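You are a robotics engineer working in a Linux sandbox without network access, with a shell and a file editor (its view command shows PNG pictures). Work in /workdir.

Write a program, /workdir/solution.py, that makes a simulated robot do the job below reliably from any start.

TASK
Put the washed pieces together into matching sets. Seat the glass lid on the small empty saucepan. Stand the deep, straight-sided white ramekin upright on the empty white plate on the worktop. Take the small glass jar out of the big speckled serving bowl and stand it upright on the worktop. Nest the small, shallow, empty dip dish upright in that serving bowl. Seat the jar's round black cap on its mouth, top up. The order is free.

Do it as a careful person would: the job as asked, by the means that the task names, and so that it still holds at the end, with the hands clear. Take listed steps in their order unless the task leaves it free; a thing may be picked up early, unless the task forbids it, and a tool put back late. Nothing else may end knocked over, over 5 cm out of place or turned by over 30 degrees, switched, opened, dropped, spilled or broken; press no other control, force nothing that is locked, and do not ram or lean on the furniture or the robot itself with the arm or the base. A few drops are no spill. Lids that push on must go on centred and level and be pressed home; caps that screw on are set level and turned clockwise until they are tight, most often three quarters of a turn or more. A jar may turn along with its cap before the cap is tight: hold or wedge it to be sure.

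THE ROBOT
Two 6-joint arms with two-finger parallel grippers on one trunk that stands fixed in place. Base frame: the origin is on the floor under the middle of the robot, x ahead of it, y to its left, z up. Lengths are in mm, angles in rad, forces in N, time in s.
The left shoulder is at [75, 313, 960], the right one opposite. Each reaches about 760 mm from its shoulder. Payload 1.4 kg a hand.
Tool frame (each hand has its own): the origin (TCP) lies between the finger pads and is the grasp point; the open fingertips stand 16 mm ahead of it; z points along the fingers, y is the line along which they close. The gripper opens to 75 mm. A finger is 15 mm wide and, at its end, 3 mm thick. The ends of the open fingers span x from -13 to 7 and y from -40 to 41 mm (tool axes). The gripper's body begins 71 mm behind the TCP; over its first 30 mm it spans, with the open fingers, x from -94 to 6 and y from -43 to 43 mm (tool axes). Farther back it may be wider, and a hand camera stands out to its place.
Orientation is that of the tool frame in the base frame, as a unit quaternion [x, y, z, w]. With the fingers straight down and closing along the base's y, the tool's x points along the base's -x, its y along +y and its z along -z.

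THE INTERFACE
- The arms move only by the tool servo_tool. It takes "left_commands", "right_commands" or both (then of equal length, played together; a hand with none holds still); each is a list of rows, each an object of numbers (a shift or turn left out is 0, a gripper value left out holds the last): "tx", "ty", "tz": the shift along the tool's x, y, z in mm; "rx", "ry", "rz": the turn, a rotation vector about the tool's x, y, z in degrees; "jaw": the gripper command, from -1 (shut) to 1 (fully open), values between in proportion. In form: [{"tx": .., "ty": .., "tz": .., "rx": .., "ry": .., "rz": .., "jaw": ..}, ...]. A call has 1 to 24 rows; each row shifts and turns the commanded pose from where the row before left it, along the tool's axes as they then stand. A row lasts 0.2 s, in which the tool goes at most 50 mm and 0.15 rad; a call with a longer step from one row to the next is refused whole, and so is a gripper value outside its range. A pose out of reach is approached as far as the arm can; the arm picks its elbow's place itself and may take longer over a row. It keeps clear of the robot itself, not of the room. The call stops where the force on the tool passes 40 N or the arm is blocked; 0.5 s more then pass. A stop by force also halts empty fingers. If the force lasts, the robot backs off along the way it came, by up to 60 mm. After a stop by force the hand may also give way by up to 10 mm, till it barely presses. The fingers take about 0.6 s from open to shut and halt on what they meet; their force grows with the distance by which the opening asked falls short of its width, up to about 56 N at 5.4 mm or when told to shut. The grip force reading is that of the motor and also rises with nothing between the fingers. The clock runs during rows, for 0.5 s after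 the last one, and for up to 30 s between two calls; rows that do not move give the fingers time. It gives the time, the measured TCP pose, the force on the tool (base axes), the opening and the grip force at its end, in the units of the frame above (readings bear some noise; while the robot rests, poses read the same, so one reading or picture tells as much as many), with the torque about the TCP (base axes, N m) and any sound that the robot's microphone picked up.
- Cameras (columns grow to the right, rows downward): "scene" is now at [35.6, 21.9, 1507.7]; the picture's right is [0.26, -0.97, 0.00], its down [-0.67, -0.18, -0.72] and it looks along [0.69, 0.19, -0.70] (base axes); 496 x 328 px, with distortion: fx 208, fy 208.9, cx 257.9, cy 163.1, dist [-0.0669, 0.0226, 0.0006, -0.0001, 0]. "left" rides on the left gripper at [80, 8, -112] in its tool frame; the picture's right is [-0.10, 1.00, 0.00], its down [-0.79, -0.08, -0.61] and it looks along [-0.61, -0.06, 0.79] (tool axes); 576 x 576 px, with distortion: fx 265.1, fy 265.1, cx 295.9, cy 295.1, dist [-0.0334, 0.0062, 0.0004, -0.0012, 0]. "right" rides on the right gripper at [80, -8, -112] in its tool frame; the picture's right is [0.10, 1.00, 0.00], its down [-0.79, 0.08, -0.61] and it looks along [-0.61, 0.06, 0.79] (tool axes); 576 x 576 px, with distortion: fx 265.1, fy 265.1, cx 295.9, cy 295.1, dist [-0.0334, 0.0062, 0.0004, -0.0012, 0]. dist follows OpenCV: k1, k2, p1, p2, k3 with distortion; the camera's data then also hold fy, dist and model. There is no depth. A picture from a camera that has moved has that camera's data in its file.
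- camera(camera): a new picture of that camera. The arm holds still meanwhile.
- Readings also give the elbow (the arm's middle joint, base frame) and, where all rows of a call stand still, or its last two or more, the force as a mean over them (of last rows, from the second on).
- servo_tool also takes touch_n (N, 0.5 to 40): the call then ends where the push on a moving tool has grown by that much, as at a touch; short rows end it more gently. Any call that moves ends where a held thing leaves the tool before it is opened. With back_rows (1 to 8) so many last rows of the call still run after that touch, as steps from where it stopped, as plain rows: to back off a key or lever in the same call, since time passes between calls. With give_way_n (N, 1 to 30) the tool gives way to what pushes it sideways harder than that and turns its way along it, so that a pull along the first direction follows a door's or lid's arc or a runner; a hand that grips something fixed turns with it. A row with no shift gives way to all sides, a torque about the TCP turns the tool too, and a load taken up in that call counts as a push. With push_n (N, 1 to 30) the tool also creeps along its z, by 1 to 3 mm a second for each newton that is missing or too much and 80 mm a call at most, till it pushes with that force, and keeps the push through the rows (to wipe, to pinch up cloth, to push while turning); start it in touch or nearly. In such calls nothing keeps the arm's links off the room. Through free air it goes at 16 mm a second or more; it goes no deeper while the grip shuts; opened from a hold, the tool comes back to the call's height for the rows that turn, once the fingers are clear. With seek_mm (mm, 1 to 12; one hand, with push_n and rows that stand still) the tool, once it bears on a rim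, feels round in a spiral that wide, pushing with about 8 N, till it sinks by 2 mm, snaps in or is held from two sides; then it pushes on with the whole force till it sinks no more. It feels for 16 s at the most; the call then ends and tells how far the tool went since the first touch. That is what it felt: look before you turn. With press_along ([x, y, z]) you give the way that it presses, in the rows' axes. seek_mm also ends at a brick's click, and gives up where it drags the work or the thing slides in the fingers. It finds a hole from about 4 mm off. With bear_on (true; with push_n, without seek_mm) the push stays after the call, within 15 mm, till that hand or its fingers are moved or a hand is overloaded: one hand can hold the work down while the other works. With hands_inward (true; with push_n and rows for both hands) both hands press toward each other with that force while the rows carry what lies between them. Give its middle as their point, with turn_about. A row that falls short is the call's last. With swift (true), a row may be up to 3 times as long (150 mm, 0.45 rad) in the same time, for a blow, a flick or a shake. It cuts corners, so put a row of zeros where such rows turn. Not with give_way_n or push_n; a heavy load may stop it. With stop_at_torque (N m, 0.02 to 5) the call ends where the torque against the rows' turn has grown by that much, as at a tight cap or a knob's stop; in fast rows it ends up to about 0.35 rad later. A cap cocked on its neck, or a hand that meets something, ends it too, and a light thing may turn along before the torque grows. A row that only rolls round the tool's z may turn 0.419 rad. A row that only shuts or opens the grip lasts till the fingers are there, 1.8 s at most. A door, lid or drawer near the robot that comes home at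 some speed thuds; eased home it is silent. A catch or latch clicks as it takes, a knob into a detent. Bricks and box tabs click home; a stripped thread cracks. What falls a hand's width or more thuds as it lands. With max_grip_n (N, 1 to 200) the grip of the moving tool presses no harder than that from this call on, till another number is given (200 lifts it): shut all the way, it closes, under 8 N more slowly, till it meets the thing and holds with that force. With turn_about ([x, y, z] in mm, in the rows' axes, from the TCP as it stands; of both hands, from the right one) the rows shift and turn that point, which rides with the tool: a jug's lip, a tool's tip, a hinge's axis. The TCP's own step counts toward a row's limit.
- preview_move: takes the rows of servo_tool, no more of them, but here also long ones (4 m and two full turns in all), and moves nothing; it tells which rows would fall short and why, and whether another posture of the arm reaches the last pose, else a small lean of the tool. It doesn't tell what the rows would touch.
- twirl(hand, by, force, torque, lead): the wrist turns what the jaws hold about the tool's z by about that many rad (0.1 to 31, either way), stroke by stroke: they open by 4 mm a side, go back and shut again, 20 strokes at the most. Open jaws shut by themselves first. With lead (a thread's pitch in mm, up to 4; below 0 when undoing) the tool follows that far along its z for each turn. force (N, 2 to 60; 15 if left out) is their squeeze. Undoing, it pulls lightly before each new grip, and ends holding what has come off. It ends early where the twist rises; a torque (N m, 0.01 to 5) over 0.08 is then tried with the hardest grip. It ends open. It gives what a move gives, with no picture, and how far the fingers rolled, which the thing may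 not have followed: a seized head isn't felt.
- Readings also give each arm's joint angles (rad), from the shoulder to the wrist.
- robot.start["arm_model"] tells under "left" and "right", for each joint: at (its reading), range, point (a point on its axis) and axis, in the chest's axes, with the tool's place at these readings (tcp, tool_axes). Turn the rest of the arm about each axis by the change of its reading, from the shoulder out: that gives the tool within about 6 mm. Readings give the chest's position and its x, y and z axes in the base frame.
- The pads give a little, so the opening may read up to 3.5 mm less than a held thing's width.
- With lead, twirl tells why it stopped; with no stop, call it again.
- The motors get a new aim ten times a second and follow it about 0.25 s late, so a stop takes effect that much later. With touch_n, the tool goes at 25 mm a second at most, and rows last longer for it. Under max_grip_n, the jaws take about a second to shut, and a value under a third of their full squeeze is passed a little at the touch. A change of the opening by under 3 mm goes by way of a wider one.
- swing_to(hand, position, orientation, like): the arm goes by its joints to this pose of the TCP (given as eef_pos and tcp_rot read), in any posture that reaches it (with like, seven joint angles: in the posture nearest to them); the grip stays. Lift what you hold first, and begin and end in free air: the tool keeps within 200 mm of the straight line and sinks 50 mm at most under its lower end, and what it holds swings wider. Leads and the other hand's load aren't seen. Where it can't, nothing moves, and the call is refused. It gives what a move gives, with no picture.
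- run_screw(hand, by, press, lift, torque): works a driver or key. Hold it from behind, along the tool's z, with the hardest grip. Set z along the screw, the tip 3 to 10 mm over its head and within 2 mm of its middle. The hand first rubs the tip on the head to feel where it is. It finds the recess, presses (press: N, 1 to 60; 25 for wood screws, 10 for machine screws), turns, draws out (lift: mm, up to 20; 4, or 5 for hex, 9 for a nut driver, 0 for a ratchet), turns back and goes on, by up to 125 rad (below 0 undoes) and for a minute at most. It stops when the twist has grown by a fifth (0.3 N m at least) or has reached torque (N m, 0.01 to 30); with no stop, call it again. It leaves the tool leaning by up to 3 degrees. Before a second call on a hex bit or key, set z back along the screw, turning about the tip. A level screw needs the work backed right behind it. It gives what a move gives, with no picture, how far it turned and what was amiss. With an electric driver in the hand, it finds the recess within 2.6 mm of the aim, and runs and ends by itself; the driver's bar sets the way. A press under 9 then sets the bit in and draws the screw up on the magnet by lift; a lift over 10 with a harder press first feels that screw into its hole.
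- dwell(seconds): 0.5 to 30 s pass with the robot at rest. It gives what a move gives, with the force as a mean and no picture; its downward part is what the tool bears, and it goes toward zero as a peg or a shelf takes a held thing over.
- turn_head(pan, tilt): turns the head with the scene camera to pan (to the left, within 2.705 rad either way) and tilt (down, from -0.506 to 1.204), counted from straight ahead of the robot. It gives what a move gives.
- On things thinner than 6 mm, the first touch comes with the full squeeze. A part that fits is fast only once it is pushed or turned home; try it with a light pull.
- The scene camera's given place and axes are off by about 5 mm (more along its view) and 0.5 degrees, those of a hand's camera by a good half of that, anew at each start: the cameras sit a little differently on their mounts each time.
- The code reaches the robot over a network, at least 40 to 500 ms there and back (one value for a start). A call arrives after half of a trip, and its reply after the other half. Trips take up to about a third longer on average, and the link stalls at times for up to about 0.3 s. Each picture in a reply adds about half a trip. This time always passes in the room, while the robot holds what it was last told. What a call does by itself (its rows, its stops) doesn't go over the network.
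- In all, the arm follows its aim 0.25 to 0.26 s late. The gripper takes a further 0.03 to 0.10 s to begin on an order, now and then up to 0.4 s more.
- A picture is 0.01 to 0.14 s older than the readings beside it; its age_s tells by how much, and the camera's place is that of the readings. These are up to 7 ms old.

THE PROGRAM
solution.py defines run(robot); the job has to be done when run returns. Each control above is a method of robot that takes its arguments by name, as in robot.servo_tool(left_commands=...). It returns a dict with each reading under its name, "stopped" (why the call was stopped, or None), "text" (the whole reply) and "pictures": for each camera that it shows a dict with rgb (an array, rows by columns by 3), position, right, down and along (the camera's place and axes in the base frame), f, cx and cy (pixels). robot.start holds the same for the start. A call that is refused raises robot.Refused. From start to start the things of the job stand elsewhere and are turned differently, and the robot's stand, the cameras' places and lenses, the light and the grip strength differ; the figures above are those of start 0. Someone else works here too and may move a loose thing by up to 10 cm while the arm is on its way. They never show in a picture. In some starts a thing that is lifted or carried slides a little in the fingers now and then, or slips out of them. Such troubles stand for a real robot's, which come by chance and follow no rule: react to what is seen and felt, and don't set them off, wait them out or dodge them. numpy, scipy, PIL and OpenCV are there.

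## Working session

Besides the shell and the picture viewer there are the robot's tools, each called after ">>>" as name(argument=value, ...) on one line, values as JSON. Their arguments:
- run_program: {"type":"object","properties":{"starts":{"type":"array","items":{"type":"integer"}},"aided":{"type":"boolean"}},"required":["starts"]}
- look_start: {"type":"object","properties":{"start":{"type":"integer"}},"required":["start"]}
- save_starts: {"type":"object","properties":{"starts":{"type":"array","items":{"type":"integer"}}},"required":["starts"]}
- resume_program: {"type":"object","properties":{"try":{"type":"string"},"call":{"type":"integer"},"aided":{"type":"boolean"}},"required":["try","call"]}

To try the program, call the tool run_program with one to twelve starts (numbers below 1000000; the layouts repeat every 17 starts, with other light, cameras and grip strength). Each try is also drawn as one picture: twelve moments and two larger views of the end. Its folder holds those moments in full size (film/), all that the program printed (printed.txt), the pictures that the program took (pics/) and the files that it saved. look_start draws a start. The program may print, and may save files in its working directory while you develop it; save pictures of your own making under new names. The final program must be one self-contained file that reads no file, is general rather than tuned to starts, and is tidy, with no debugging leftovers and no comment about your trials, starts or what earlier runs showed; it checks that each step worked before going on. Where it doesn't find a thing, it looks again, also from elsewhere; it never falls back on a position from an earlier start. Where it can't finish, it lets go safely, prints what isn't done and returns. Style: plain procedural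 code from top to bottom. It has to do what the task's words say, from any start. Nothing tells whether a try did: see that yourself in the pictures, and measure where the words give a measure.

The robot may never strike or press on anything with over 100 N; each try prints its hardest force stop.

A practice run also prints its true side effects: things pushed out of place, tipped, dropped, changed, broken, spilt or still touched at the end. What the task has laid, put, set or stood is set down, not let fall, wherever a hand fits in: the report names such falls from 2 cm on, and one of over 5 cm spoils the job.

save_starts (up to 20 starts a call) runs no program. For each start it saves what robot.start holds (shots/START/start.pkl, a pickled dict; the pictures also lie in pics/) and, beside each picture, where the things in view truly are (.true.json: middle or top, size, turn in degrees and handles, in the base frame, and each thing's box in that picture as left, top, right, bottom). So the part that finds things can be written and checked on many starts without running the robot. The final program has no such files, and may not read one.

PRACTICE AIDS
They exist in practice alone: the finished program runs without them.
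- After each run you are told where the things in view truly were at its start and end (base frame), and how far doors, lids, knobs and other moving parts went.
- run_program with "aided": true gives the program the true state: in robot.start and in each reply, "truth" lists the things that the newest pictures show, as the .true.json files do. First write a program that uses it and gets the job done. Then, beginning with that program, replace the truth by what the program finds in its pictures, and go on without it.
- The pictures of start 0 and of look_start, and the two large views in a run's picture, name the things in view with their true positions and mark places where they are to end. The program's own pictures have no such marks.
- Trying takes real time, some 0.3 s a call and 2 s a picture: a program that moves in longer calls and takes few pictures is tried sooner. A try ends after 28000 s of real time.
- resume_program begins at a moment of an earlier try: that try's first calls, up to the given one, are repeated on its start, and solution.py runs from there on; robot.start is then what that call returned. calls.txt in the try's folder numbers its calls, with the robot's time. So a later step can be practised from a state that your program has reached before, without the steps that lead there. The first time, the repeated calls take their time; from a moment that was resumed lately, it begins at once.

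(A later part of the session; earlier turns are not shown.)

View /tmp/g0.png

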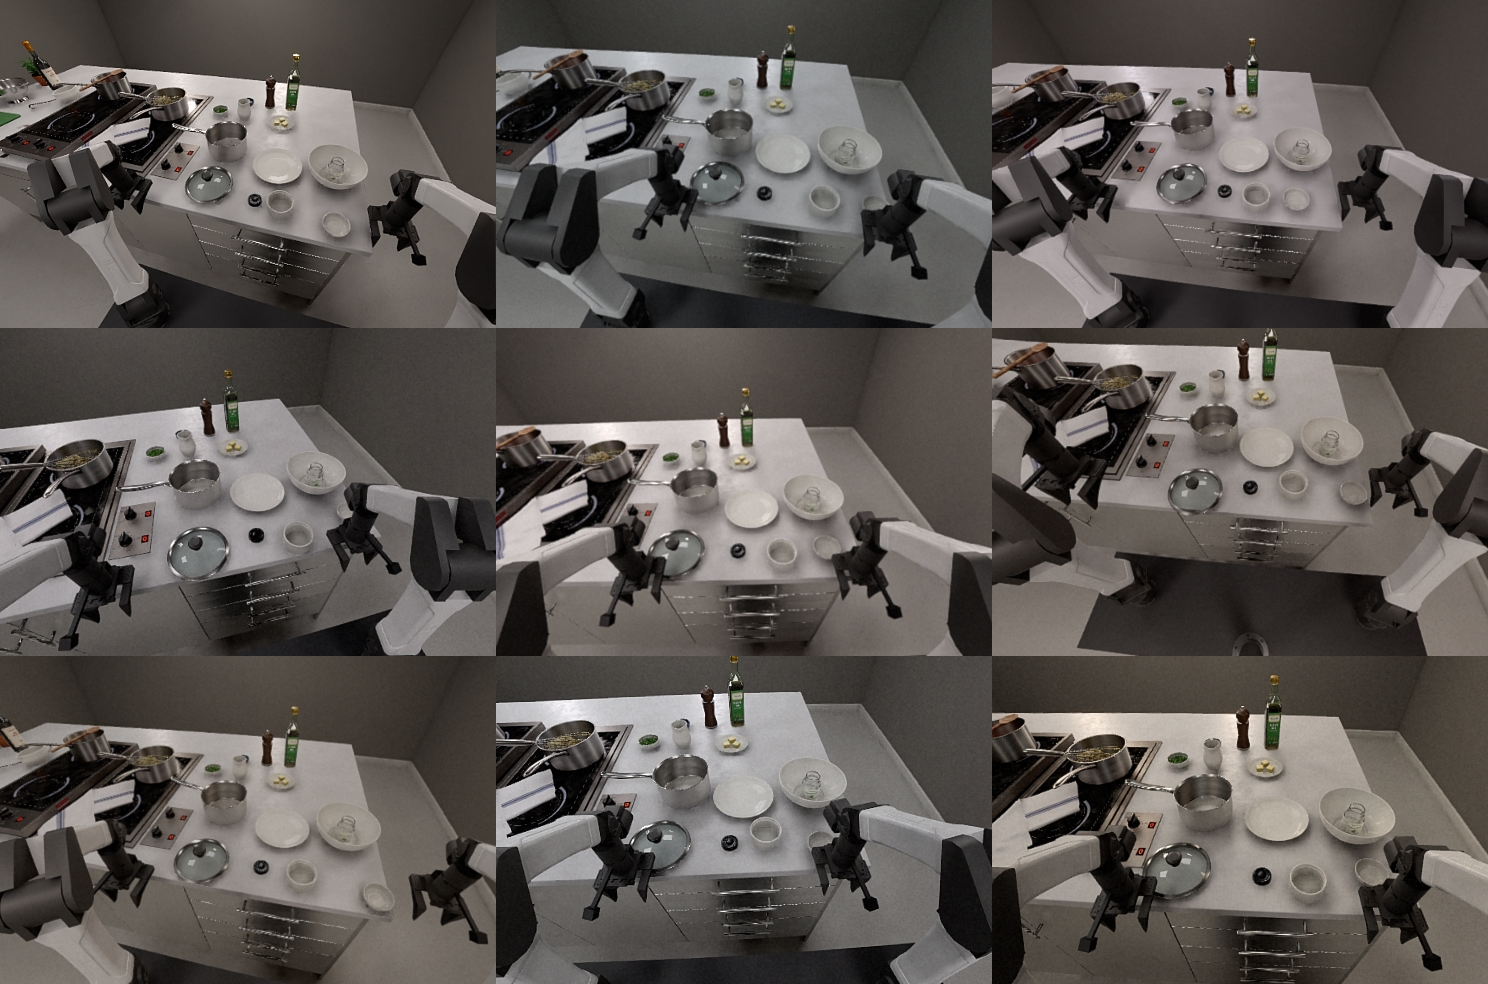

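View /tmp/g1.png

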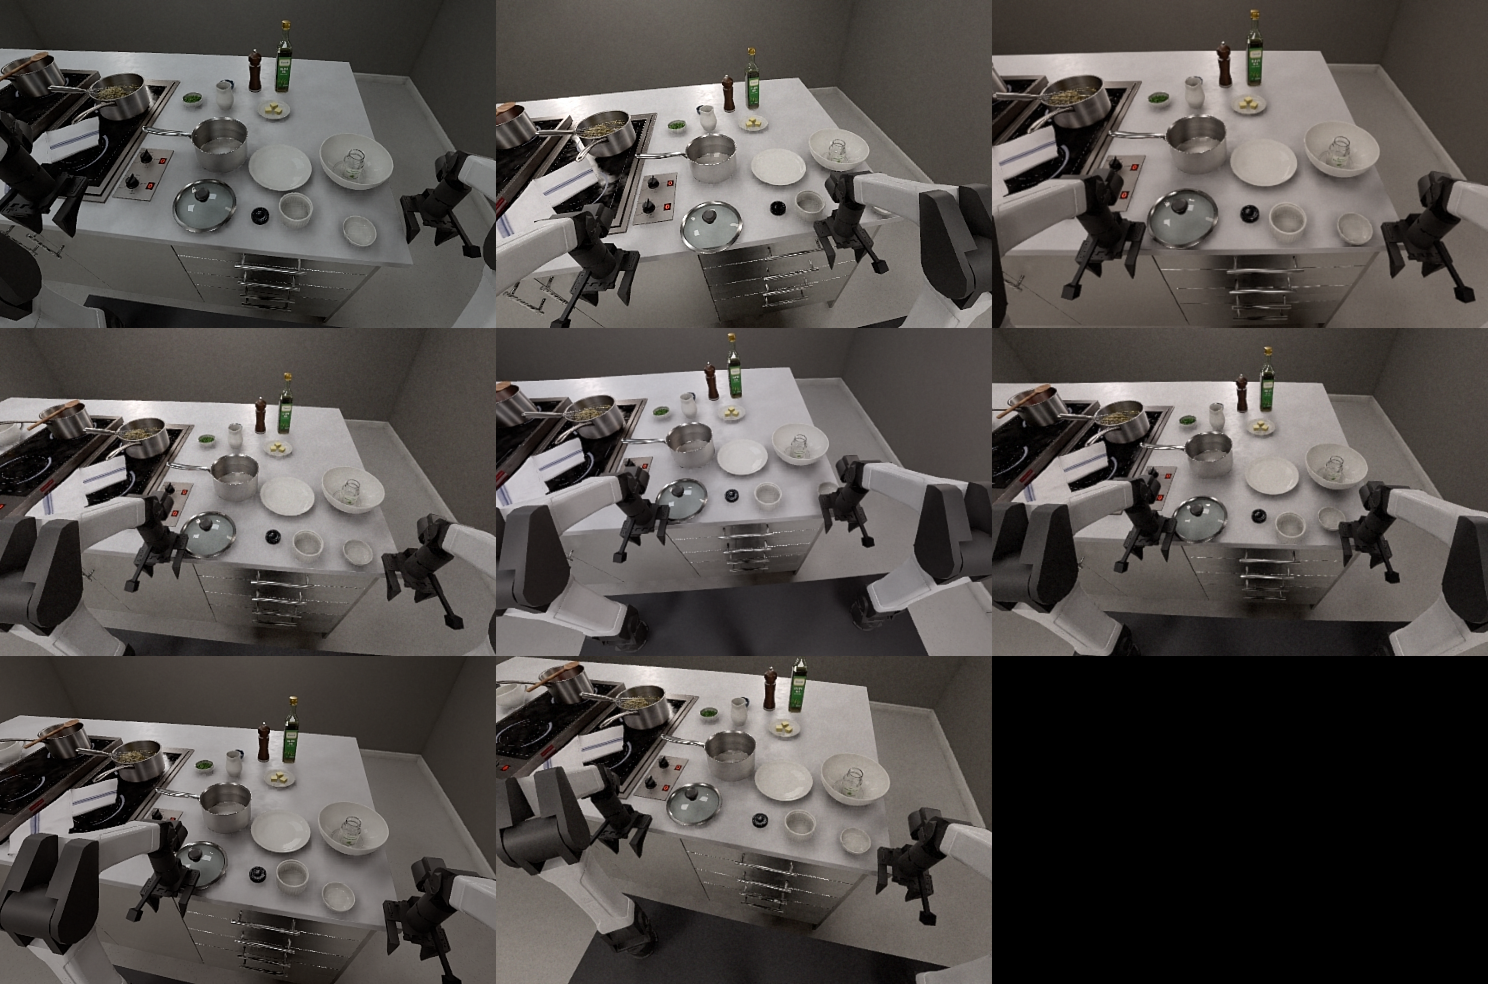

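View /tmp/s0.png

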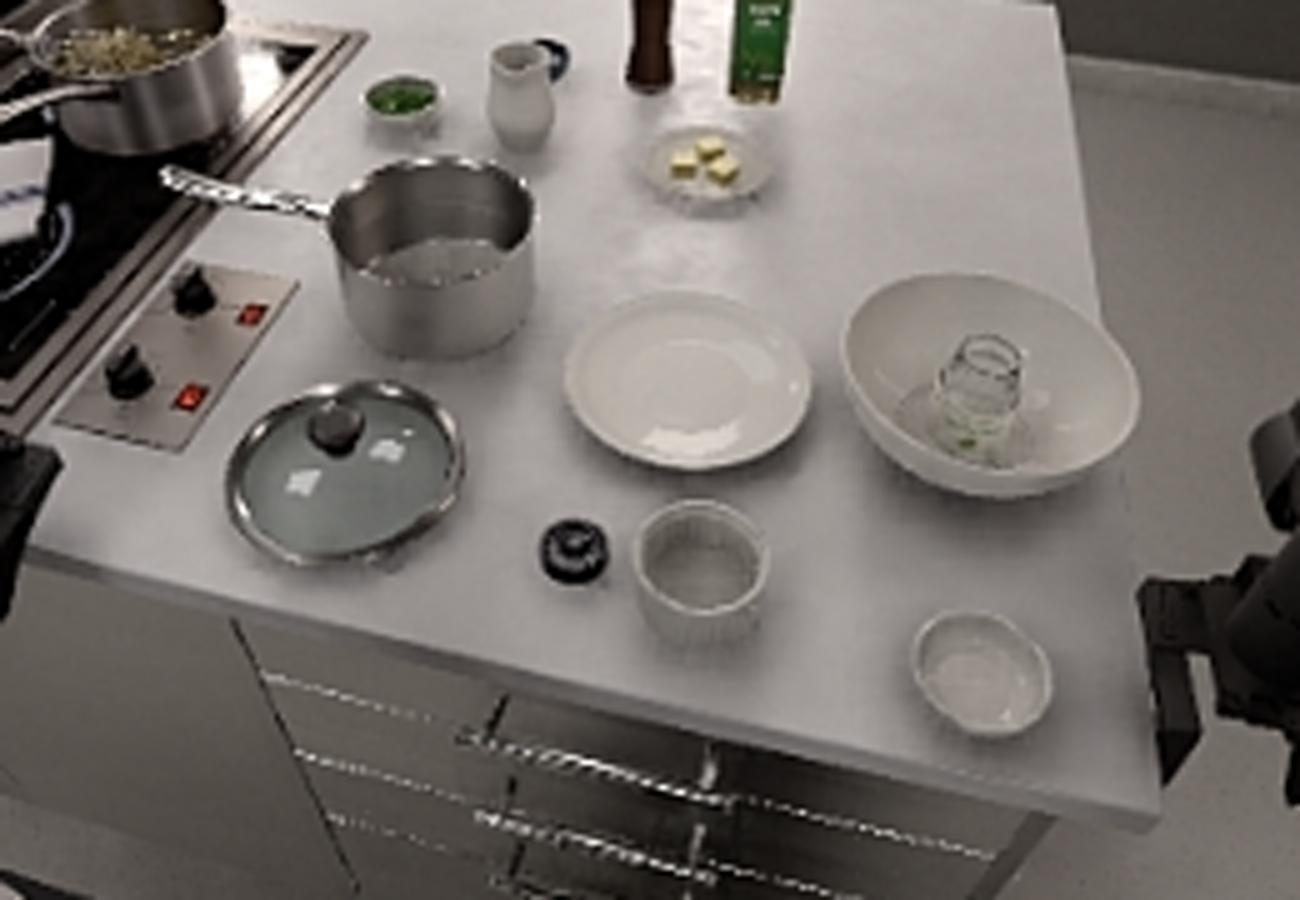

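>>> look_start(start=11)

```text
time: 0.0
left_eef_pos: [305.8, 300.2, 884.2]
left_tcp_rot: [0.004, 1.0, 0.004, 0.001]
left_wrist_force: [0.5, -0.3, -0.7]
left_moment: [0.02, 0.0, -0.01]
left_opening: 75.0
left_grip_force: 0.2
left_joint angles: [0.005, 0.138, 0.0, 2.066, 0.935, 1.578, -0.003]
left_elbow: [115.9, 300.0, 1221.0]
right_eef_pos: [291.9, -377.3, 884.2]
right_tcp_rot: [-0.003, 1.0, -0.003, -0.001]
right_wrist_force: [0.1, 0.6, -0.4]
right_moment: [-0.03, 0.01, -0.02]
right_opening: 75.0
right_grip_force: 0.0
right_joint angles: [-0.269, 0.129, 0.0, 2.079, 0.934, 1.576, -0.274]
right_elbow: [112.1, -313.9, 1221.9]
chest position: [0.1, -0.2, 960.1]
chest axes: [[1.0, 0.0, 0.0], [0.0, 1.0, 0.0], [0.0, 0.0, 1.0]]
head pan, tilt: [-0.014, 0.798]
pictures: runs/002_start11/pics/000_scene.png, runs/002_start11/pics/000_right.png, runs/002_start11/pics/000_left.png
```

```bash
cd /workdir; python3 -c "
import cv2
im=cv2.imread('start0/pics/000_scene.png')
cv2.imwrite('/tmp/a.png',cv2.resize(im[80:270,200:496],None,fx=5,fy=5,interpolation=cv2.INTER_CUBIC))
"; ls pics; ls
```

```text
lay.py
pics
runs
shots
start0
```

View /tmp/a.png

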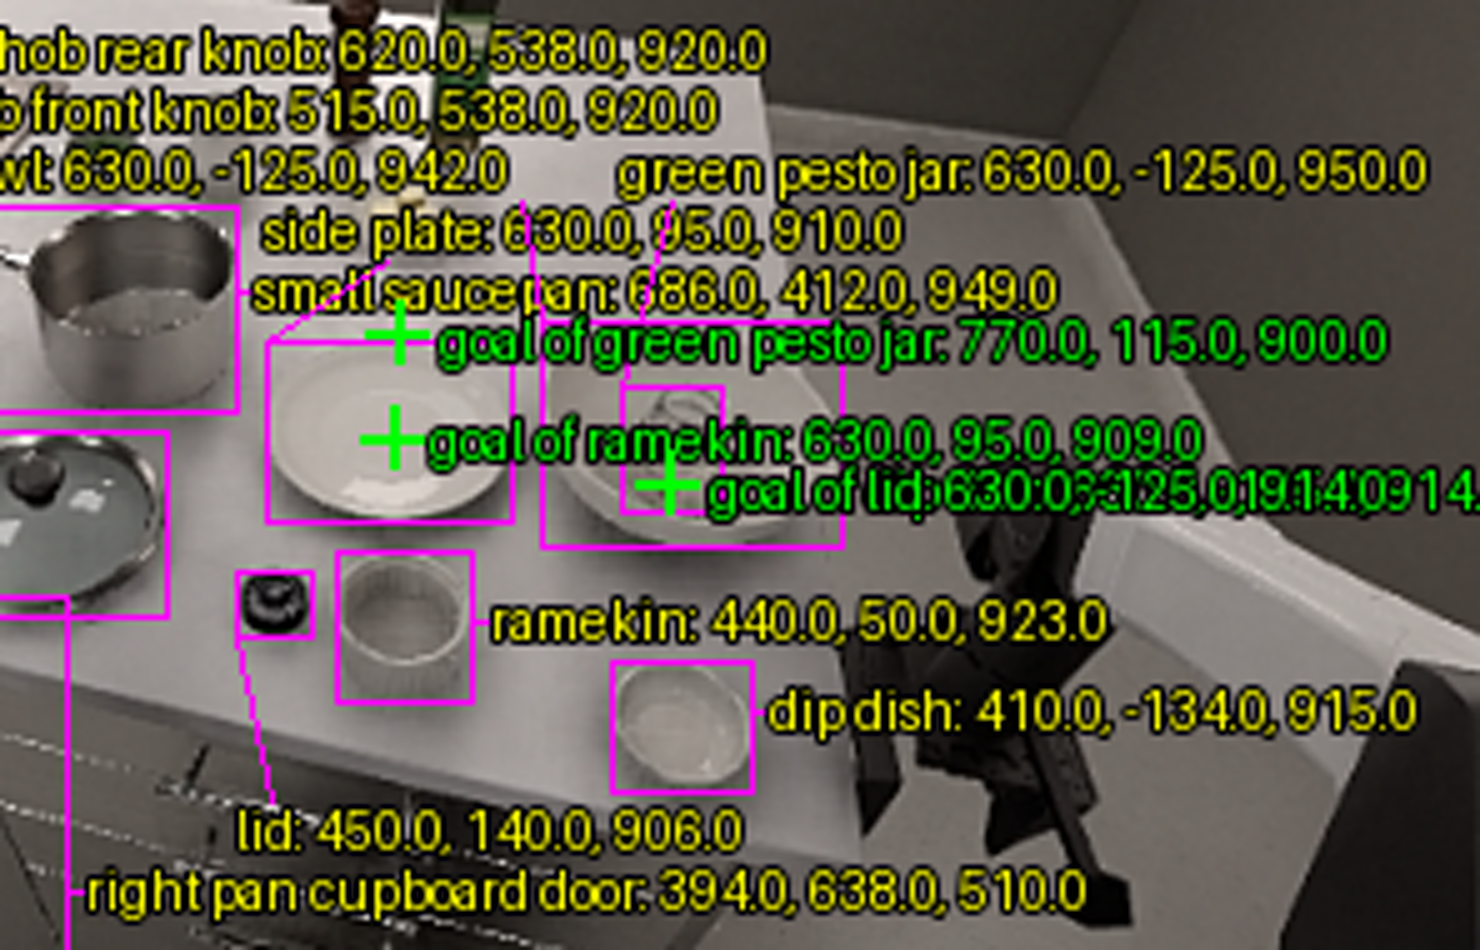

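```bash
mkdir -p /workdir/dev; cd /workdir/dev; cat > kin.py <<'E'
import numpy as np
from scipy.spatial.transform import Rotation as Rot
def rotv(v): return Rot.from_rotvec(v).as_matrix()
def fk(model,q,chest=np.array([0,0,960.])):
    R=np.eye(3);t=np.zeros(3);axes=[];pts=[]
    for a,p,q0,qi in zip(model['axis'],model['point'],model['at'],q):
        a=np.array(a,float);p=np.array(p,float)
        n=np.linalg.norm(a)
        if n>0:a=a/n
        axes.append(R@a);pts.append(R@p+t+chest)
        Ri=rotv(a*(qi-q0))
        t=t+R@(p-Ri@p);R=R@Ri
    return R@np.array(model['tcp'])+t+chest,R@np.array(model['tool_axes']).T,np.array(axes),np.array(pts)
E
python3 - <<'E'
import pickle,numpy as np
np.set_printoptions(precision=3,suppress=True)
from kin import *
for s in [0,5,10]:
  d=pickle.load(open(f'../shots/{s}/start.pkl','rb'))
  for h in ['left','right']:
    m=d['arm_model'][h]
    p,R,ax,pts=fk(m,[0,0,0,np.pi/2,0,np.pi/2,0])
    print(s,h,p,'\n',R.T.ravel(),'\n',np.c_[ax,pts]) if s!=5 else None
    p,R,_,_=fk(m,d[h+'_joint angles']); print(p,d[h+'_eef_pos'],Rot.from_matrix(R).as_quat(),d[h+'_tcp_rot'])
for s in range(17):
  d=pickle.load(open(f'../shots/{s}/start.pkl','rb'))
  o=[]
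  for h in ['left','right']:
    P=d['pictures'][h];R=Rot.from_quat(d[h+'_tcp_rot']).as_matrix()
    o.append((R.T@(P['position']-d[h+'_eef_pos']),R.T@P['along'],P['f'],P['cx'],P['cy'],P['rgb'].shape))
  print(s,o[0],o[1][2:], d['pictures']['scene']['dist'])
E
```

```text
0 left [ 565.372  300.038 1240.01 ] 
 [-0. -0. -1.  0.  1. -0.  1.  0. -0.] 
 [[   0.       0.      -1.      60.     300.     919.1  ]
 [  -0.       1.       0.      80.066  299.985  960.   ]
 [   0.       0.       0.      80.066  299.985  960.   ]
 [  -0.       1.       0.      80.045  300.027 1223.952]
 [  -0.       1.       0.     324.997  299.982 1283.978]
 [   0.      -0.       1.     399.073  300.029 1323.479]
 [  -1.      -0.       0.     434.303  300.02  1284.01 ]]
[309.363 553.12  893.126] [309.3, 552.7, 892.8] [-0.002  1.     0.003  0.004] [-0.002, 1.0, 0.003, 0.003]
0 right [ 565.382 -300.017 1239.965] 
 [ 0. -0. -1. -0.  1. -0.  1.  0.  0.] 
 [[   0.       0.       1.      60.    -300.     919.1  ]
 [   0.       1.       0.      80.    -299.98   960.   ]
 [   0.       0.       0.      80.    -299.98   960.   ]
 [   0.       1.      -0.      79.982 -299.952 1224.035]
 [   0.       1.      -0.     325.009 -300.025 1284.028]
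 [   0.      -0.      -1.     399.017 -299.985 1323.541]
 [   1.       0.       0.     434.31  -299.979 1283.955]]
[ 397.938 -299.588  886.095] [397.8, -299.0, 886.1] [-0.004  1.    -0.001  0.003] [-0.004, 1.0, -0.001, 0.003]
[ 236.312  463.168 1034.373] [236.4, 463.2, 1034.6] [-0.002  1.     0.005 -0.002] [-0.003, 1.0, 0.006, -0.001]
[ 383.083 -409.81   886.452] [383.3, -409.7, 886.3] [-0.003  1.     0.001  0.008] [-0.003, 1.0, 0.001, 0.008]
10 left [ 565.313  300.01  1240.002] 
 [-0.  0. -1.  0.  1. -0.  1. -0. -0.] 
 [[   0.       0.      -1.      60.     300.     919.1  ]
 [   0.       1.       0.      80.     299.991  960.   ]
 [   0.       0.       0.      80.     299.991  960.   ]
 [   0.       1.      -0.      80.008  299.957 1223.994]
 [   0.       1.       0.     324.992  299.915 1284.005]
 [   0.      -0.       1.     398.956  299.995 1323.516]
 [  -1.       0.       0.     434.295  299.928 1283.979]]
[306.528 300.456 884.617] [307.1, 300.5, 884.9] [0.004 1.    0.005 0.002] [0.004, 1.0, 0.004, 0.003]
10 right [ 565.288 -300.012 1240.017] 
 [-0. -0. -1.  0.  1.  0.  1.  0. -0.] 
 [[   0.       0.       1.      60.    -300.     919.1  ]
 [   0.       1.       0.      80.    -299.991  960.   ]
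 [   0.       0.       0.      80.    -299.991  960.   ]
 [   0.       1.       0.      79.983 -299.955 1224.035]
 [   0.       1.       0.     324.987 -300.013 1283.993]
 [  -0.      -0.      -1.     398.962 -299.997 1323.497]
 [   1.       0.      -0.     434.293 -299.976 1284.061]]
[ 307.57  -300.094  883.957] [307.8, -300.2, 884.2] [-0.004  1.    -0.004  0.004] [-0.004, 1.0, -0.003, 0.004]
0 (array([  79.997,    8.293, -112.135]), array([-0.61, -0.06,  0.79]), 265.1, 295.9, 295.1, (576, 576, 3)) (265.1, 295.9, 295.1, (576, 576, 3)) [-0.067  0.023  0.001 -0.     0.   ]
1 (array([  79.784,    7.35 , -112.273]), array([-0.609, -0.059,  0.791]), 265.1, 295.9, 295.1, (576, 576, 3)) (265.1, 295.9, 295.1, (576, 576, 3)) [-0.067  0.023  0.001 -0.     0.   ]
2 (array([  80.184,    7.455, -112.299]), array([-0.61, -0.06,  0.79]), 265.1, 295.9, 295.1, (576, 576, 3)) (265.1, 295.9, 295.1, (576, 576, 3)) [-0.067  0.023  0.001 -0.     0.   ]
3 (array([  81.018,    8.448, -112.358]), array([-0.608, -0.064,  0.791]), 265.1, 295.9, 295.1, (576, 576, 3)) (265.1, 295.9, 295.1, (576, 576, 3)) [-0.067  0.023  0.001 -0.     0.   ]
4 (array([  80.024,    8.004, -111.908]), array([-0.61 , -0.059,  0.79 ]), 265.1, 295.9, 295.1, (576, 576, 3)) (265.1, 295.9, 295.1, (576, 576, 3)) [-0.067  0.023  0.001 -0.     0.   ]
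5 (array([  80.682,    8.134, -112.452]), array([-0.61, -0.06,  0.79]), 265.1, 295.9, 295.1, (576, 576, 3)) (265.1, 295.9, 295.1, (576, 576, 3)) [-0.067  0.023  0.001 -0.     0.   ]
6 (array([  80.463,    7.109, -112.385]), array([-0.609, -0.059,  0.791]), 265.1, 295.9, 295.1, (576, 576, 3)) (265.1, 295.9, 295.1, (576, 576, 3)) [-0.067  0.023  0.001 -0.     0.   ]
7 (array([  80.092,    7.241, -112.452]), array([-0.609, -0.059,  0.791]), 265.1, 295.9, 295.1, (576, 576, 3)) (265.1, 295.9, 295.1, (576, 576, 3)) [-0.067  0.023  0.001 -0.     0.   ]
8 (array([  79.669,    7.944, -112.187]), array([-0.608, -0.059,  0.792]), 265.1, 295.9, 295.1, (576, 576, 3)) (265.1, 295.9, 295.1, (576, 576, 3)) [-0.067  0.023  0.001 -0.     0.   ]
9 (array([  79.343,    8.617, -112.395]), array([-0.609, -0.061,  0.791]), 265.1, 295.9, 295.1, (576, 576, 3)) (265.1, 295.9, 295.1, (576, 576, 3)) [-0.067  0.023  0.001 -0.     0.   ]
10 (array([  80.293,    8.15 , -112.019]), array([-0.609, -0.059,  0.791]), 265.1, 295.9, 295.1, (576, 576, 3)) (265.1, 295.9, 295.1, (576, 576, 3)) [-0.067  0.023  0.001 -0.     0.   ]
11 (array([  79.533,    7.363, -112.501]), array([-0.609, -0.061,  0.791]), 265.1, 295.9, 295.1, (576, 576, 3)) (265.1, 295.9, 295.1, (576, 576, 3)) [-0.067  0.023  0.001 -0.     0.   ]
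12 (array([  80.517,    7.507, -112.055]), array([-0.609, -0.06 ,  0.791]), 265.1, 295.9, 295.1, (576, 576, 3)) (265.1, 295.9, 295.1, (576, 576, 3)) [-0.067  0.023  0.001 -0.     0.   ]
13 (array([  80.473,    7.021, -112.485]), array([-0.609, -0.059,  0.791]), 265.1, 295.9, 295.1, (576, 576, 3)) (265.1, 295.9, 295.1, (576, 576, 3)) [-0.067  0.023  0.001 -0.     0.   ]
14 (array([  80.306,    7.742, -112.521]), array([-0.609, -0.059,  0.791]), 265.1, 295.9, 295.1, (576, 576, 3)) (265.1, 295.9, 295.1, (576, 576, 3)) [-0.067  0.023  0.001 -0.     0.   ]
15 (array([  80.724,    7.955, -112.082]), array([-0.61, -0.06,  0.79]), 265.1, 295.9, 295.1, (576, 576, 3)) (265.1, 295.9, 295.1, (576, 576, 3)) [-0.067  0.023  0.001 -0.     0.   ]
16 (array([  79.879,    7.472, -112.113]), array([-0.609, -0.059,  0.791]), 265.1, 295.9, 295.1, (576, 576, 3)) (265.1, 295.9, 295.1, (576, 576, 3)) [-0.067  0.023  0.001 -0.     0.   ]
```

```bash
cd /workdir/dev; cat > base0.py <<'E'
import numpy as np, pickle, time
from scipy.spatial.transform import Rotation as Rot
np.set_printoptions(precision=2,suppress=True,linewidth=200)
BASE={'left':np.array([60.,300.,960.]),'right':np.array([60.,-300.,960.])}
LOG=[];CMD={};LAST={}
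def rotv(v): return Rot.from_rotvec(v).as_matrix()
def tool_rot(yaw,tilt,roll=0.,lean=0.):
    d=np.pi/180
    return rotv([0,0,yaw*d])@rotv([lean*d,0,0])@rotv([0,-tilt*d,0])@np.diag([-1.,1,-1])@rotv([0,0,roll*d])
def ik(hand,p,R):
    w=p-166.4*R[:,2]-44*R[:,0]-BASE[hand]
    q1=np.arctan2(w[1],w[0]);er=np.array([np.cos(q1),np.sin(q1),0]);et=np.array([-er[1],er[0],0])
    z=R[:,2];q5=np.arcsin(z@et);pit=np.arctan2(z@er,z[2])%(2*np.pi)
    a=np.hypot(w[0],w[1])-20-74*np.sin(pit);b=w[2]-74*np.cos(pit);L=np.hypot(a,b)
    c=np.clip((L*L-264**2-252.2**2)/(2*264*252.2),-1,1);e=np.arccos(c)
    q2=np.arctan2(a,b)-np.arctan2(252.2*np.sin(e),264+252.2*np.cos(e));q3=e+0.2402
    x0=er*np.cos(pit)-np.array([0,0,np.sin(pit)])
    q6=np.arctan2(np.cross(x0,R[:,0])@z,x0@R[:,0])
    return L,np.array([q1,q2,q3,pit-q2-q3,q5,q6])
def note(r,tag):
    LAST.update({k:v for k,v in r.items() if k not in('pictures','truth')})
    LOG.append(dict(r,tag=tag,cmd={h:(c[0].copy(),c[1].copy()) for h,c in CMD.items()}))
    return r
def pose(h): return np.array(LAST[h+'_eef_pos'],float),Rot.from_quat(LAST[h+'_tcp_rot']).as_matrix()
def rows_to(h,p,R,step=35.,turn=0.12,jaw=None,n=None):
    p0,R0=CMD[h];rv=Rot.from_matrix(R0.T@R).as_rotvec()
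    n=n or max(1,int(np.ceil(max(np.linalg.norm(p-p0)/step,np.linalg.norm(rv)/turn))))
    out=[]
    for i in range(n):
        t=(R0@rotv(rv*i/n)).T@(p-p0)/n;r=np.degrees(rv/n)
        row=dict(tx=float(t[0]),ty=float(t[1]),tz=float(t[2]),rx=float(r[0]),ry=float(r[1]),rz=float(r[2]))
        if jaw is not None:row['jaw']=jaw
        out.append(row)
    CMD[h]=(np.array(p,float),R.copy())
    return out
def err(h):
    p,R=pose(h);return p-CMD[h][0],np.degrees(Rot.from_matrix(R@CMD[h][1].T).as_rotvec())
def goto(robot,h,p,R,tag='',step=35.,jaw=None,hold=1,**kw):
    p=np.array(p,float)
    rows=rows_to(h,p,R,step=step,jaw=jaw)+[{'tx':0.}]*hold
    for i in range(0,len(rows),24):
        r=note(robot.servo_tool(**{h+'_commands':rows[i:i+24]},**kw),tag)
        if r['stopped']:break
    e=err(h)
    print(f"{tag:14s} {h} t={r['time']} L={ik(h,p,R)[0]:.0f} err",e[0],e[1],'F',r[h+'_wrist_force'],'open',r[h+'_opening'],r[h+'_grip_force'],r['stopped'],list(r.get('pictures',{})))
    return r
def begin(robot):
    note(robot.start,'start')
    for h in BASE:CMD[h]=pose(h)
def truth(r): return {t['name']:t for t in r['truth']}
def save(): pickle.dump(LOG,open('log.pkl','wb'))
def azim(h,p): return np.degrees(np.arctan2(p[1]-BASE[h][1],p[0]-BASE[h][0]))
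E
cat > ex1.py <<'E'
def run(robot):
    begin(robot)
    T=truth(robot.start)
    print(T.keys())
    try:
        for h in BASE:
            p,R=CMD[h]
            r=goto(robot,h,[p[0]-20,p[1],1080],R,'up')
            print(r['text'])
            for i in range(2): goto(robot,h,*CMD[h],'zero')
            s=1 if h=='left' else -1
            goto(robot,h,[230,s*560,1100],tool_rot(s*55,10),'park')
        r=note(robot.camera(camera='scene'),'scene');print(r['text'],r.keys())
        r=note(robot.turn_head(pan=0.1,tilt=0.85),'head');print(r['text'],r.keys(),r['pictures'].keys())
        def look(h,name,z,tilt,back,dyaw=0,off=(0,0)):
            c=np.array(T[name]['centre']);c[2]=z;c[:2]+=off
            R=tool_rot(azim(h,c)+dyaw,tilt)
            goto(robot,h,c-back*R[:,2],R,name,hold=2)
            note(robot.camera(camera=h),'pic '+name)
        look('right','dip dish',930,15,140)
        look('right','dip dish',930,15,50)
        look('right','dip dish',935,45,50)
        look('right','green pesto jar',1030,55,90)
        look('right','green pesto jar',1000,50,60)
        look('right','ramekin',946,35,140)
        look('right','ramekin',946,35,50)
        look('right','ramekin',1000,35,140)
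        goto(robot,'right',[230,-560,1100],tool_rot(-55,10),'park')
        look('left','lid',1000,15,100)
        look('left','lid',913,15,60)
        look('left','lid',930,50,50)
        look('left','small saucepan lid',1000,30,100)
        look('left','small saucepan lid',958,30,50)
        look('left','small saucepan lid',955,55,40)
        look('left','small saucepan lid',1000,55,60)
        look('left','small saucepan',1060,60,120,off=(0,-83))
        look('left','side plate',1010,50,120)
    finally:
        save()
E
cat base0.py ex1.py > ../solution.py
python3 - <<'E'
from base0 import *
d=pickle.load(open('../shots/0/start.pkl','rb'));LAST.update(d)
for h in BASE: print(ik(h,*pose(h)),d[h+'_joint angles'])
print(tool_rot(0,30))
E
```

```text
(np.float64(404.3226719348024), array([0.71, 0.47, 1.58, 1.08, 0.  , 0.71])) [-0.712, 0.473, 0.0, 1.583, 1.075, 1.571, -0.709]
(np.float64(397.07222921552346), array([ 0.  ,  0.46,  1.63,  1.05, -0.  , -0.  ])) [0.003, 0.463, 0.0, 1.627, 1.045, 1.573, -0.005]
[[-0.87  0.    0.5 ]
 [ 0.    1.    0.  ]
 [-0.5   0.   -0.87]]
```

>>> run_program(starts=[0], aided=true)

```text
start 0: the program ran to its end; ended at 61 s after 45 calls; force stops 0; side effects: mash bowl was pushed out of place; picture: runs/003_start0/film.png
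truly, at the start (base frame, mm): small saucepan lid middle [478.0, 327.0, 929.0], turned -97.0 degrees; small saucepan middle [686.0, 412.0, 949.0], turned 90.0 degrees; ramekin middle [440.0, 50.0, 923.0], turned -90.0 degrees; side plate middle [630.0, 95.0, 910.0], turned -90.0 degrees; green pesto jar middle [630.0, -125.0, 950.0], turned -90.0 degrees; right worktop top [770.0, 115.0, 900.0], turned -90.0 degrees; dip dish middle [410.0, -134.0, 915.0], turned 104.0 degrees; serving bowl middle [630.0, -125.0, 942.0], turned -90.0 degrees; lid middle [450.0, 140.0, 906.0], turned -90.0 degrees; inset hob front knob middle [515.0, 538.0, 920.0], turned to 0.0 degrees (shut 0.0, open 240.0); hob isolator switch middle [600.0, -281.0, 720.0], turned to 90.0 degrees (shut 0.0, open 90.0); inset hob rear knob middle [620.0, 538.0, 920.0], turned to 0.0 degrees (shut 0.0, open 240.0); right pan cupboard door middle [394.0, 638.0, 510.0], turned to 0.0 degrees (shut 0.0, open 108.0); striped tea towel middle [592.0, 899.0, 915.0], its own corners [[794.0, 860.0, 913.0], [824.0, 835.0, 913.0], [518.0, 810.0, 913.0], [472.0, 796.0, 915.0]], 38% lying open
truly, at the end (base frame, mm): small saucepan lid middle [480.0, 327.0, 929.0], turned -98.0 degrees; small saucepan middle [686.0, 412.0, 949.0], turned 90.0 degrees; ramekin middle [408.0, 157.0, 923.0], turned -102.0 degrees; side plate middle [630.0, 95.0, 910.0], turned -90.0 degrees; green pesto jar middle [449.0, -41.0, 950.0], turned -125.0 degrees; right worktop top [770.0, 115.0, 900.0], turned -90.0 degrees; dip dish middle [398.0, -143.0, 915.0], turned 124.0 degrees; serving bowl middle [439.0, -29.0, 942.0], turned -119.0 degrees; lid middle [476.0, 157.0, 906.0], turned -121.0 degrees; top utensil chest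 drawer middle [592.0, 100.0, 779.0], slid to 0.0 (shut 0.0, open 475.0); second utensil chest drawer middle [592.0, 100.0, 635.0], slid to 0.0 (shut 0.0, open 475.0); butter pat middle [931.0, 115.0, 913.0]; butter pat middle [933.0, 156.0, 913.0]; butter saucer middle [945.0, 135.0, 907.0], turned -90.0 degrees; butter pat middle [968.0, 135.0, 913.0]
truly, parts that move: inset hob front knob turns from 0 (shut) to 240 (open) degrees: 0 at the start, 0 to 0 on the way, 0 at the end; hob isolator switch turns from 0 (shut) to 90 (open) degrees: 90 at the start, 90 to 90 on the way, 90 at the end; inset hob rear knob turns from 0 (shut) to 240 (open) degrees: 0 at the start, 0 to 0 on the way, 0 at the end; right pan cupboard door turns from 0 (shut) to 108 (open) degrees: 0 at the start, 0 to 0 on the way, 0 at the end; top utensil chest drawer slides from 0 (shut) to 475 (open) mm: 0 at the start, 0 to 0 on the way, 0 at the end; second utensil chest drawer slides from 0 (shut) to 475 (open) mm: 0 at the start, 0 to 0 on the way, 0 at the end
 'left_grip_force', 'left_joint angles', 'left_elbow', 'right_eef_pos', 'right_tcp_rot', 'right_wrist_force', 'right_moment', 'right_opening', 'right_grip_force', 'right_joint angles', 'right_elbow', 'chest position', 'chest axes', 'head pan, tilt', 'truth', 'pictures']) dict_keys([])
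dip dish       right t=18.1 L=468 err [  2.94  -3.07 -63.83] [ 0.19  0.09 -0.41] F [-4.2, -1.6, -1.9] open 75.0 0.1 None []
dip dish       right t=20.1 L=425 err [  6.09   1.05 -54.2 ] [ 1.11 -1.01 -0.09] F [0.3, -0.1, 3.4] open 75.0 0.1 None []
dip dish       right t=22.4 L=286 err [ 16.74   4.45 -48.86] [ 1.48 -2.44 -0.1 ] F [3.5, 0.8, 1.6] open 75.0 0.0 None []
green pesto jar right t=25.1 L=444 err [  2.58   1.34 -58.82] [ 0.16 -0.6   0.74] F [-4.1, -0.6, -0.7] open 75.0 0.0 None []
green pesto jar right t=26.9 L=460 err [  3.04   2.29 -59.07] [ 0.25 -0.5   0.52] F [-6.1, -2.0, -1.2] open 75.0 0.1 None []
ramekin        right t=29.9 L=451 err [ 16.86  -7.3  -64.58] [-1.34 -1.74 -1.51] F [1.8, -1.4, -2.5] open 74.8 0.0 None []
ramekin        right t=31.9 L=443 err [ 18.59  -1.97 -22.76] [ 2.   -5.34 -1.88] F [-6.2, -6.9, 7.4] open 74.6 0.1 None []
ramekin        right t=34.0 L=491 err [  8.46  -2.   -66.98] [-0.29 -0.19 -0.22] F [1.7, -0.1, -0.9] open 75.0 0.1 None []
park           right t=38.6 L=483 err [  4.7   0.1 -62.1] [ 0.25 -0.45  0.68] F [-1.8, 3.7, -2.9] open 75.0 0.1 None []
lid            left t=42.2 L=521 err [  5.95   1.78 -66.09] [-0.14 -0.54  0.44] F [-5.7, 2.3, -3.7] open 75.0 0.0 None []
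lid            left t=44.4 L=446 err [  9.37  -1.59 -46.16] [-0.65 -1.63  0.05] F [2.0, -0.5, 11.0] open 75.0 0.0 None []
lid            left t=46.9 L=282 err [ 21.44  -5.14 -50.24] [-1.85 -3.66  0.41] F [2.4, -0.8, 1.2] open 75.0 0.1 None []
small saucepan lid left t=49.7 L=446 err [  4.8   -3.88 -65.5 ] [-0.22 -0.28 -0.2 ] F [-2.1, 0.2, -0.4] open 75.0 0.0 None []
small saucepan lid left t=51.6 L=399 err [  8.05  -3.29 -59.9 ] [-0.2  -0.75 -0.2 ] F [0.0, 0.0, 1.5] open 75.0 0.1 None []
small saucepan lid left t=53.8 L=273 err [ 19.2    1.41 -51.84] [ 0.92 -3.44  0.22] F [2.8, -1.5, 1.9] open 75.0 0.0 None []
small saucepan lid left t=55.5 L=306 err [  5.25  -0.53 -71.61] [0.65 0.35 0.01] F [-0.2, -0.6, -2.5] open 75.0 0.0 None []
small saucepan left t=58.1 L=449 err [  5.51  -0.19 -63.8 ] [ 0.26 -0.51  0.13] F [-4.8, 0.2, -1.7] open 75.0 0.1 None []
side plate     left t=60.6 L=462 err [  2.5   -0.51 -62.53] [-0.1  -0.35 -0.32] F [-4.6, 1.5, -2.2] open 75.0 0.1 None []
```

```bash
cd /workdir/runs/003_start0; ls . pics film | head -80; head -c 5000 printed.txt; head -20 calls.txt | cut -c1-400
```

```text
.:
calls.txt
film
film.png
log.pkl
pics
printed.txt
solution.py

film:
00_0s.png
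01_6s.png
02_13s.png
03_13s.png
04_18s.png
05_25s.png
06_39s.png
07_44s.png
08_50s.png
09_56s.png
10_61s.png
11_61s.png

pics:
000_left.json
000_left.png
000_right.json
000_right.png
000_scene.json
000_scene.png
011_scene.json
011_scene.png
015_right.json
015_right.png
017_right.json
017_right.png
019_right.json
019_right.png
022_right.json
022_right.png
024_right.json
024_right.png
026_right.json
026_right.png
029_right.json
029_right.png
031_right.json
031_right.png
035_left.json
035_left.png
038_left.json
038_left.png
040_left.json
040_left.png
043_left.json
043_left.png
045_left.json
045_left.png
047_left.json
047_left.png
050_left.json
050_left.png
052_left.json
052_left.png
055_left.json
055_left.png
dict_keys(['small saucepan lid', 'small saucepan', 'ramekin', 'side plate', 'green pesto jar', 'right worktop', 'dip dish', 'serving bowl', 'lid', 'inset hob front knob', 'hob isolator switch', 'inset hob rear knob', 'right pan cupboard door', 'striped tea towel'])
up             left t=1.4 L=503 err [  6.7  -3.  -71.2] [-0.46  0.46 -0.  ] F [-2.7, -2.4, -4.2] open 75.0 0.0 None []
time: 1.4
left_eef_pos: [296.0, 549.7, 1008.8]
left_tcp_rot: [-0.002, 1.0, -0.001, -0.001]
left_wrist_force: [-2.7, -2.4, -4.2]
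left_moment: [0.04, -0.05, 0.0]
left_opening: 75.0
left_grip_force: 0.0
left_joint angles: [-0.728, 0.422, 0.0, 1.196, 1.525, 1.571, -0.724]
left_elbow: [156.0, 384.9, 1200.9]
left hand out of reach, approached as far as the arm can: row 4 (row 4: joint 4 at its end (1 is at the shoulder); short by 4.0 mm and 0.0 rad)
right_eef_pos: [397.8, -298.8, 886.1]
right_tcp_rot: [-0.004, 1.0, -0.001, 0.003]
right_wrist_force: [-0.6, 0.8, -0.8]
right_moment: [-0.01, 0.02, 0.0]
right_opening: 75.0
right_grip_force: 0.1
right_joint angles: [0.005, 0.463, 0.0, 1.627, 1.045, 1.573, -0.005]
right_elbow: [198.1, -298.9, 1196.1]
left joints allow a turn about the tool's z of: [1.222, -0.175]
chest position: [-0.1, 0.1, 959.8]
chest axes: [[1.0, 0.0, 0.0], [0.0, 1.0, 0.0], [0.0, 0.0, 1.0]]
head pan, tilt: [0.262, 0.771]
zero           left t=2.5 L=503 err [  6.5  -2.9 -71.1] [-0.46  0.46  0.11] F [-0.4, -0.6, -2.5] open 75.0 0.2 None []
zero           left t=3.6 L=503 err [  6.5  -2.9 -71. ] [-0.46  0.46  0.11] F [0.9, -0.7, -2.5] open 75.0 0.2 None []
park           left t=6.3 L=483 err [  6.5   0.1 -68.3] [-0.17 -0.16 -0.4 ] F [-0.7, -2.1, -1.5] open 75.0 0.1 None []
up             right t=7.9 L=496 err [  6.1   0.2 -69.4] [-0.    0.92  0.11] F [-0.5, 0.6, -2.2] open 75.0 0.2 None []
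time: 7.9
left_eef_pos: [236.5, 560.2, 1031.8]
left_tcp_rot: [-0.457, 0.885, 0.039, 0.078]
left_wrist_force: [0.7, -0.3, -1.6]
left_moment: [0.02, 0.03, -0.02]
left_opening: 75.0
left_grip_force: 0.0
left_joint angles: [-0.976, 0.192, 0.0, 1.391, 1.384, 1.566, -0.023]
left_elbow: [98.8, 357.9, 1219.0]
right_eef_pos: [383.9, -298.8, 1010.6]
right_tcp_rot: [-0.005, 1.0, -0.001, -0.005]
right_wrist_force: [-0.5, 0.6, -2.2]
right_moment: [-0.01, -0.05, 0.0]
right_opening: 75.0
right_grip_force: 0.2
right_joint angles: [0.005, 0.4, 0.0, 1.222, 1.529, 1.573, -0.005]
right_elbow: [183.0, -299.1, 1203.0]
right hand out of reach, approached as far as the arm can: row 5 (row 5: joint 4 at its end (1 is at the shoulder); short by 29.0 mm and 0.0 rad)
right joints allow a turn about the tool's z of: [2.094, -2.094]
chest position: [-0.1, 0.1, 959.8]
chest axes: [[1.0, 0.0, 0.0], [0.0, 1.0, 0.0], [0.0, 0.0, 1.0]]
head pan, tilt: [0.262, 0.771]
zero           right t=9.0 L=496 err [  6.2   0.2 -69.3] [-0.    0.92  0.11] F [0.4, 0.4, -2.0] open 75.0 0.1 None []
zero           right t=10.1 L=496 err [  6.2   0.2 -69.2] [-0.    0.92  0.11] F [-0.2, -0.2, -2.1] open 75.0 0.0 None []
park           right t=12.8 L=483 err [  5.5   1.  -58.7] [-0.05  0.06 -0.14] F [-2.6, 4.5, -2.7] open 75.0 0.0 None []
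taken dict_keys(['stopped', 'text', 'taken', 'truth', 'pictures'])
time: 14.3
left_eef_pos: [236.3, 560.4, 1031.9]
left_tcp_rot: [-0.457, 0.885, 0.039, 0.078]
left_wrist_force: [0.2, 0.1, -0.9]
left_moment: [0.0, 0.02, -0.02]
left_opening: 75.0
left_grip_force: 0.0
left_joint angles: [-0.976, 0.192, 0.0, 1.391, 1.384, 1.566, -0.023]
left_elbow: [98.8, 357.9, 1219.0]
right_eef_pos: [235.3, -559.2, 1041.4]
right_tcp_rot: [0.46, 0.883, -0.041, 0.078]
right_wrist_force: [-1.4, 4.1, -3.0]
right_moment: [-0.02, 0.03, -0.03]
right_opening: 75.0
right_grip_force: 0.0
right_joint angles: [-0.974, 0.194, 0.0, 1.349, 1.422, 1.571, -0.014]
right_elbow: [99.8, -358.9, 1219.1]
chest position: [-0.1, 0.1, 959.8]
chest axes: [[1.0, 0.0, 0.0], [0.0, 1.0, 0.0], [0.0, 0.0, 1.0]]
head pan, tilt: [0.099, 0.852] dict_keys(['stopped', 'text', 'time', 'left_eef_pos', 'left_tcp_rot', 'left_wrist_force', 'left_moment', 'left_opening', 'left_grip_force', 'left_joint angles', 'left_elbow', 'right_eef_pos', 'right_tcp_rot', 'right_wrist_force', 'right_moment', 'right_opening', 'right_grip_force', 'right_joint angles', 'right_elbow', 'chest position', 'chest axes', 'head pan, tilt', 'truth', 'pictures']) dict_keys([])
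dip dish       right t=18.1 L=468 err [  2.94  -3.07 -63.83] [ 0.19  0.09 -0.41] F [-4.2, -1.6, -1.9] open 75.0 0.1 None []
dip dish       right t=20.1 L=425 err [  6.09   1.05 -54.2 ] [ 1.11 -1.01 -0.09] F [0.3, -0.1, 3.4] open 75.0 0.1 None []
dip dish       right t=22.4 L=286 err [ 16.74   4.45 -48.86] [ 1.48 -2.44 -0.1 ] F [3.5, 0.8, 1.6] open 75.0 0.0 None []
green pesto jar right t=25.1 L=444 err [  2.58   1.34 -58.82] [ 0.16 -0.6   0.74] F [-4.1, -0.6, -0.7] open 75.0 0.0 None []
green pesto jar right t=26.9 L=460 err [  3.04   2.29 -59.07] [ 0.25 -0.5   0.52] F [-6.1, -2.0, -1.2] open 75.0 0.1 None []
ramekin        right t=29.9 L=451 err [ 16.86  -7.3  -64.58] [-1.34 -1 1.4 s servo_tool
2 2.5 s servo_tool
3 3.6 s servo_tool
4 6.3 s servo_tool
5 7.9 s servo_tool
6 9.0 s servo_tool
7 10.1 s servo_tool
8 12.8 s servo_tool
9 12.9 s camera
10 14.3 s turn_head
11 18.1 s servo_tool
12 18.3 s camera
13 20.1 s servo_tool
14 20.2 s camera
15 22.4 s servo_tool
16 22.6 s camera
17 25.1 s servo_tool
18 25.4 s camera
19 26.9 s servo_tool
20 27.1 s camera
```

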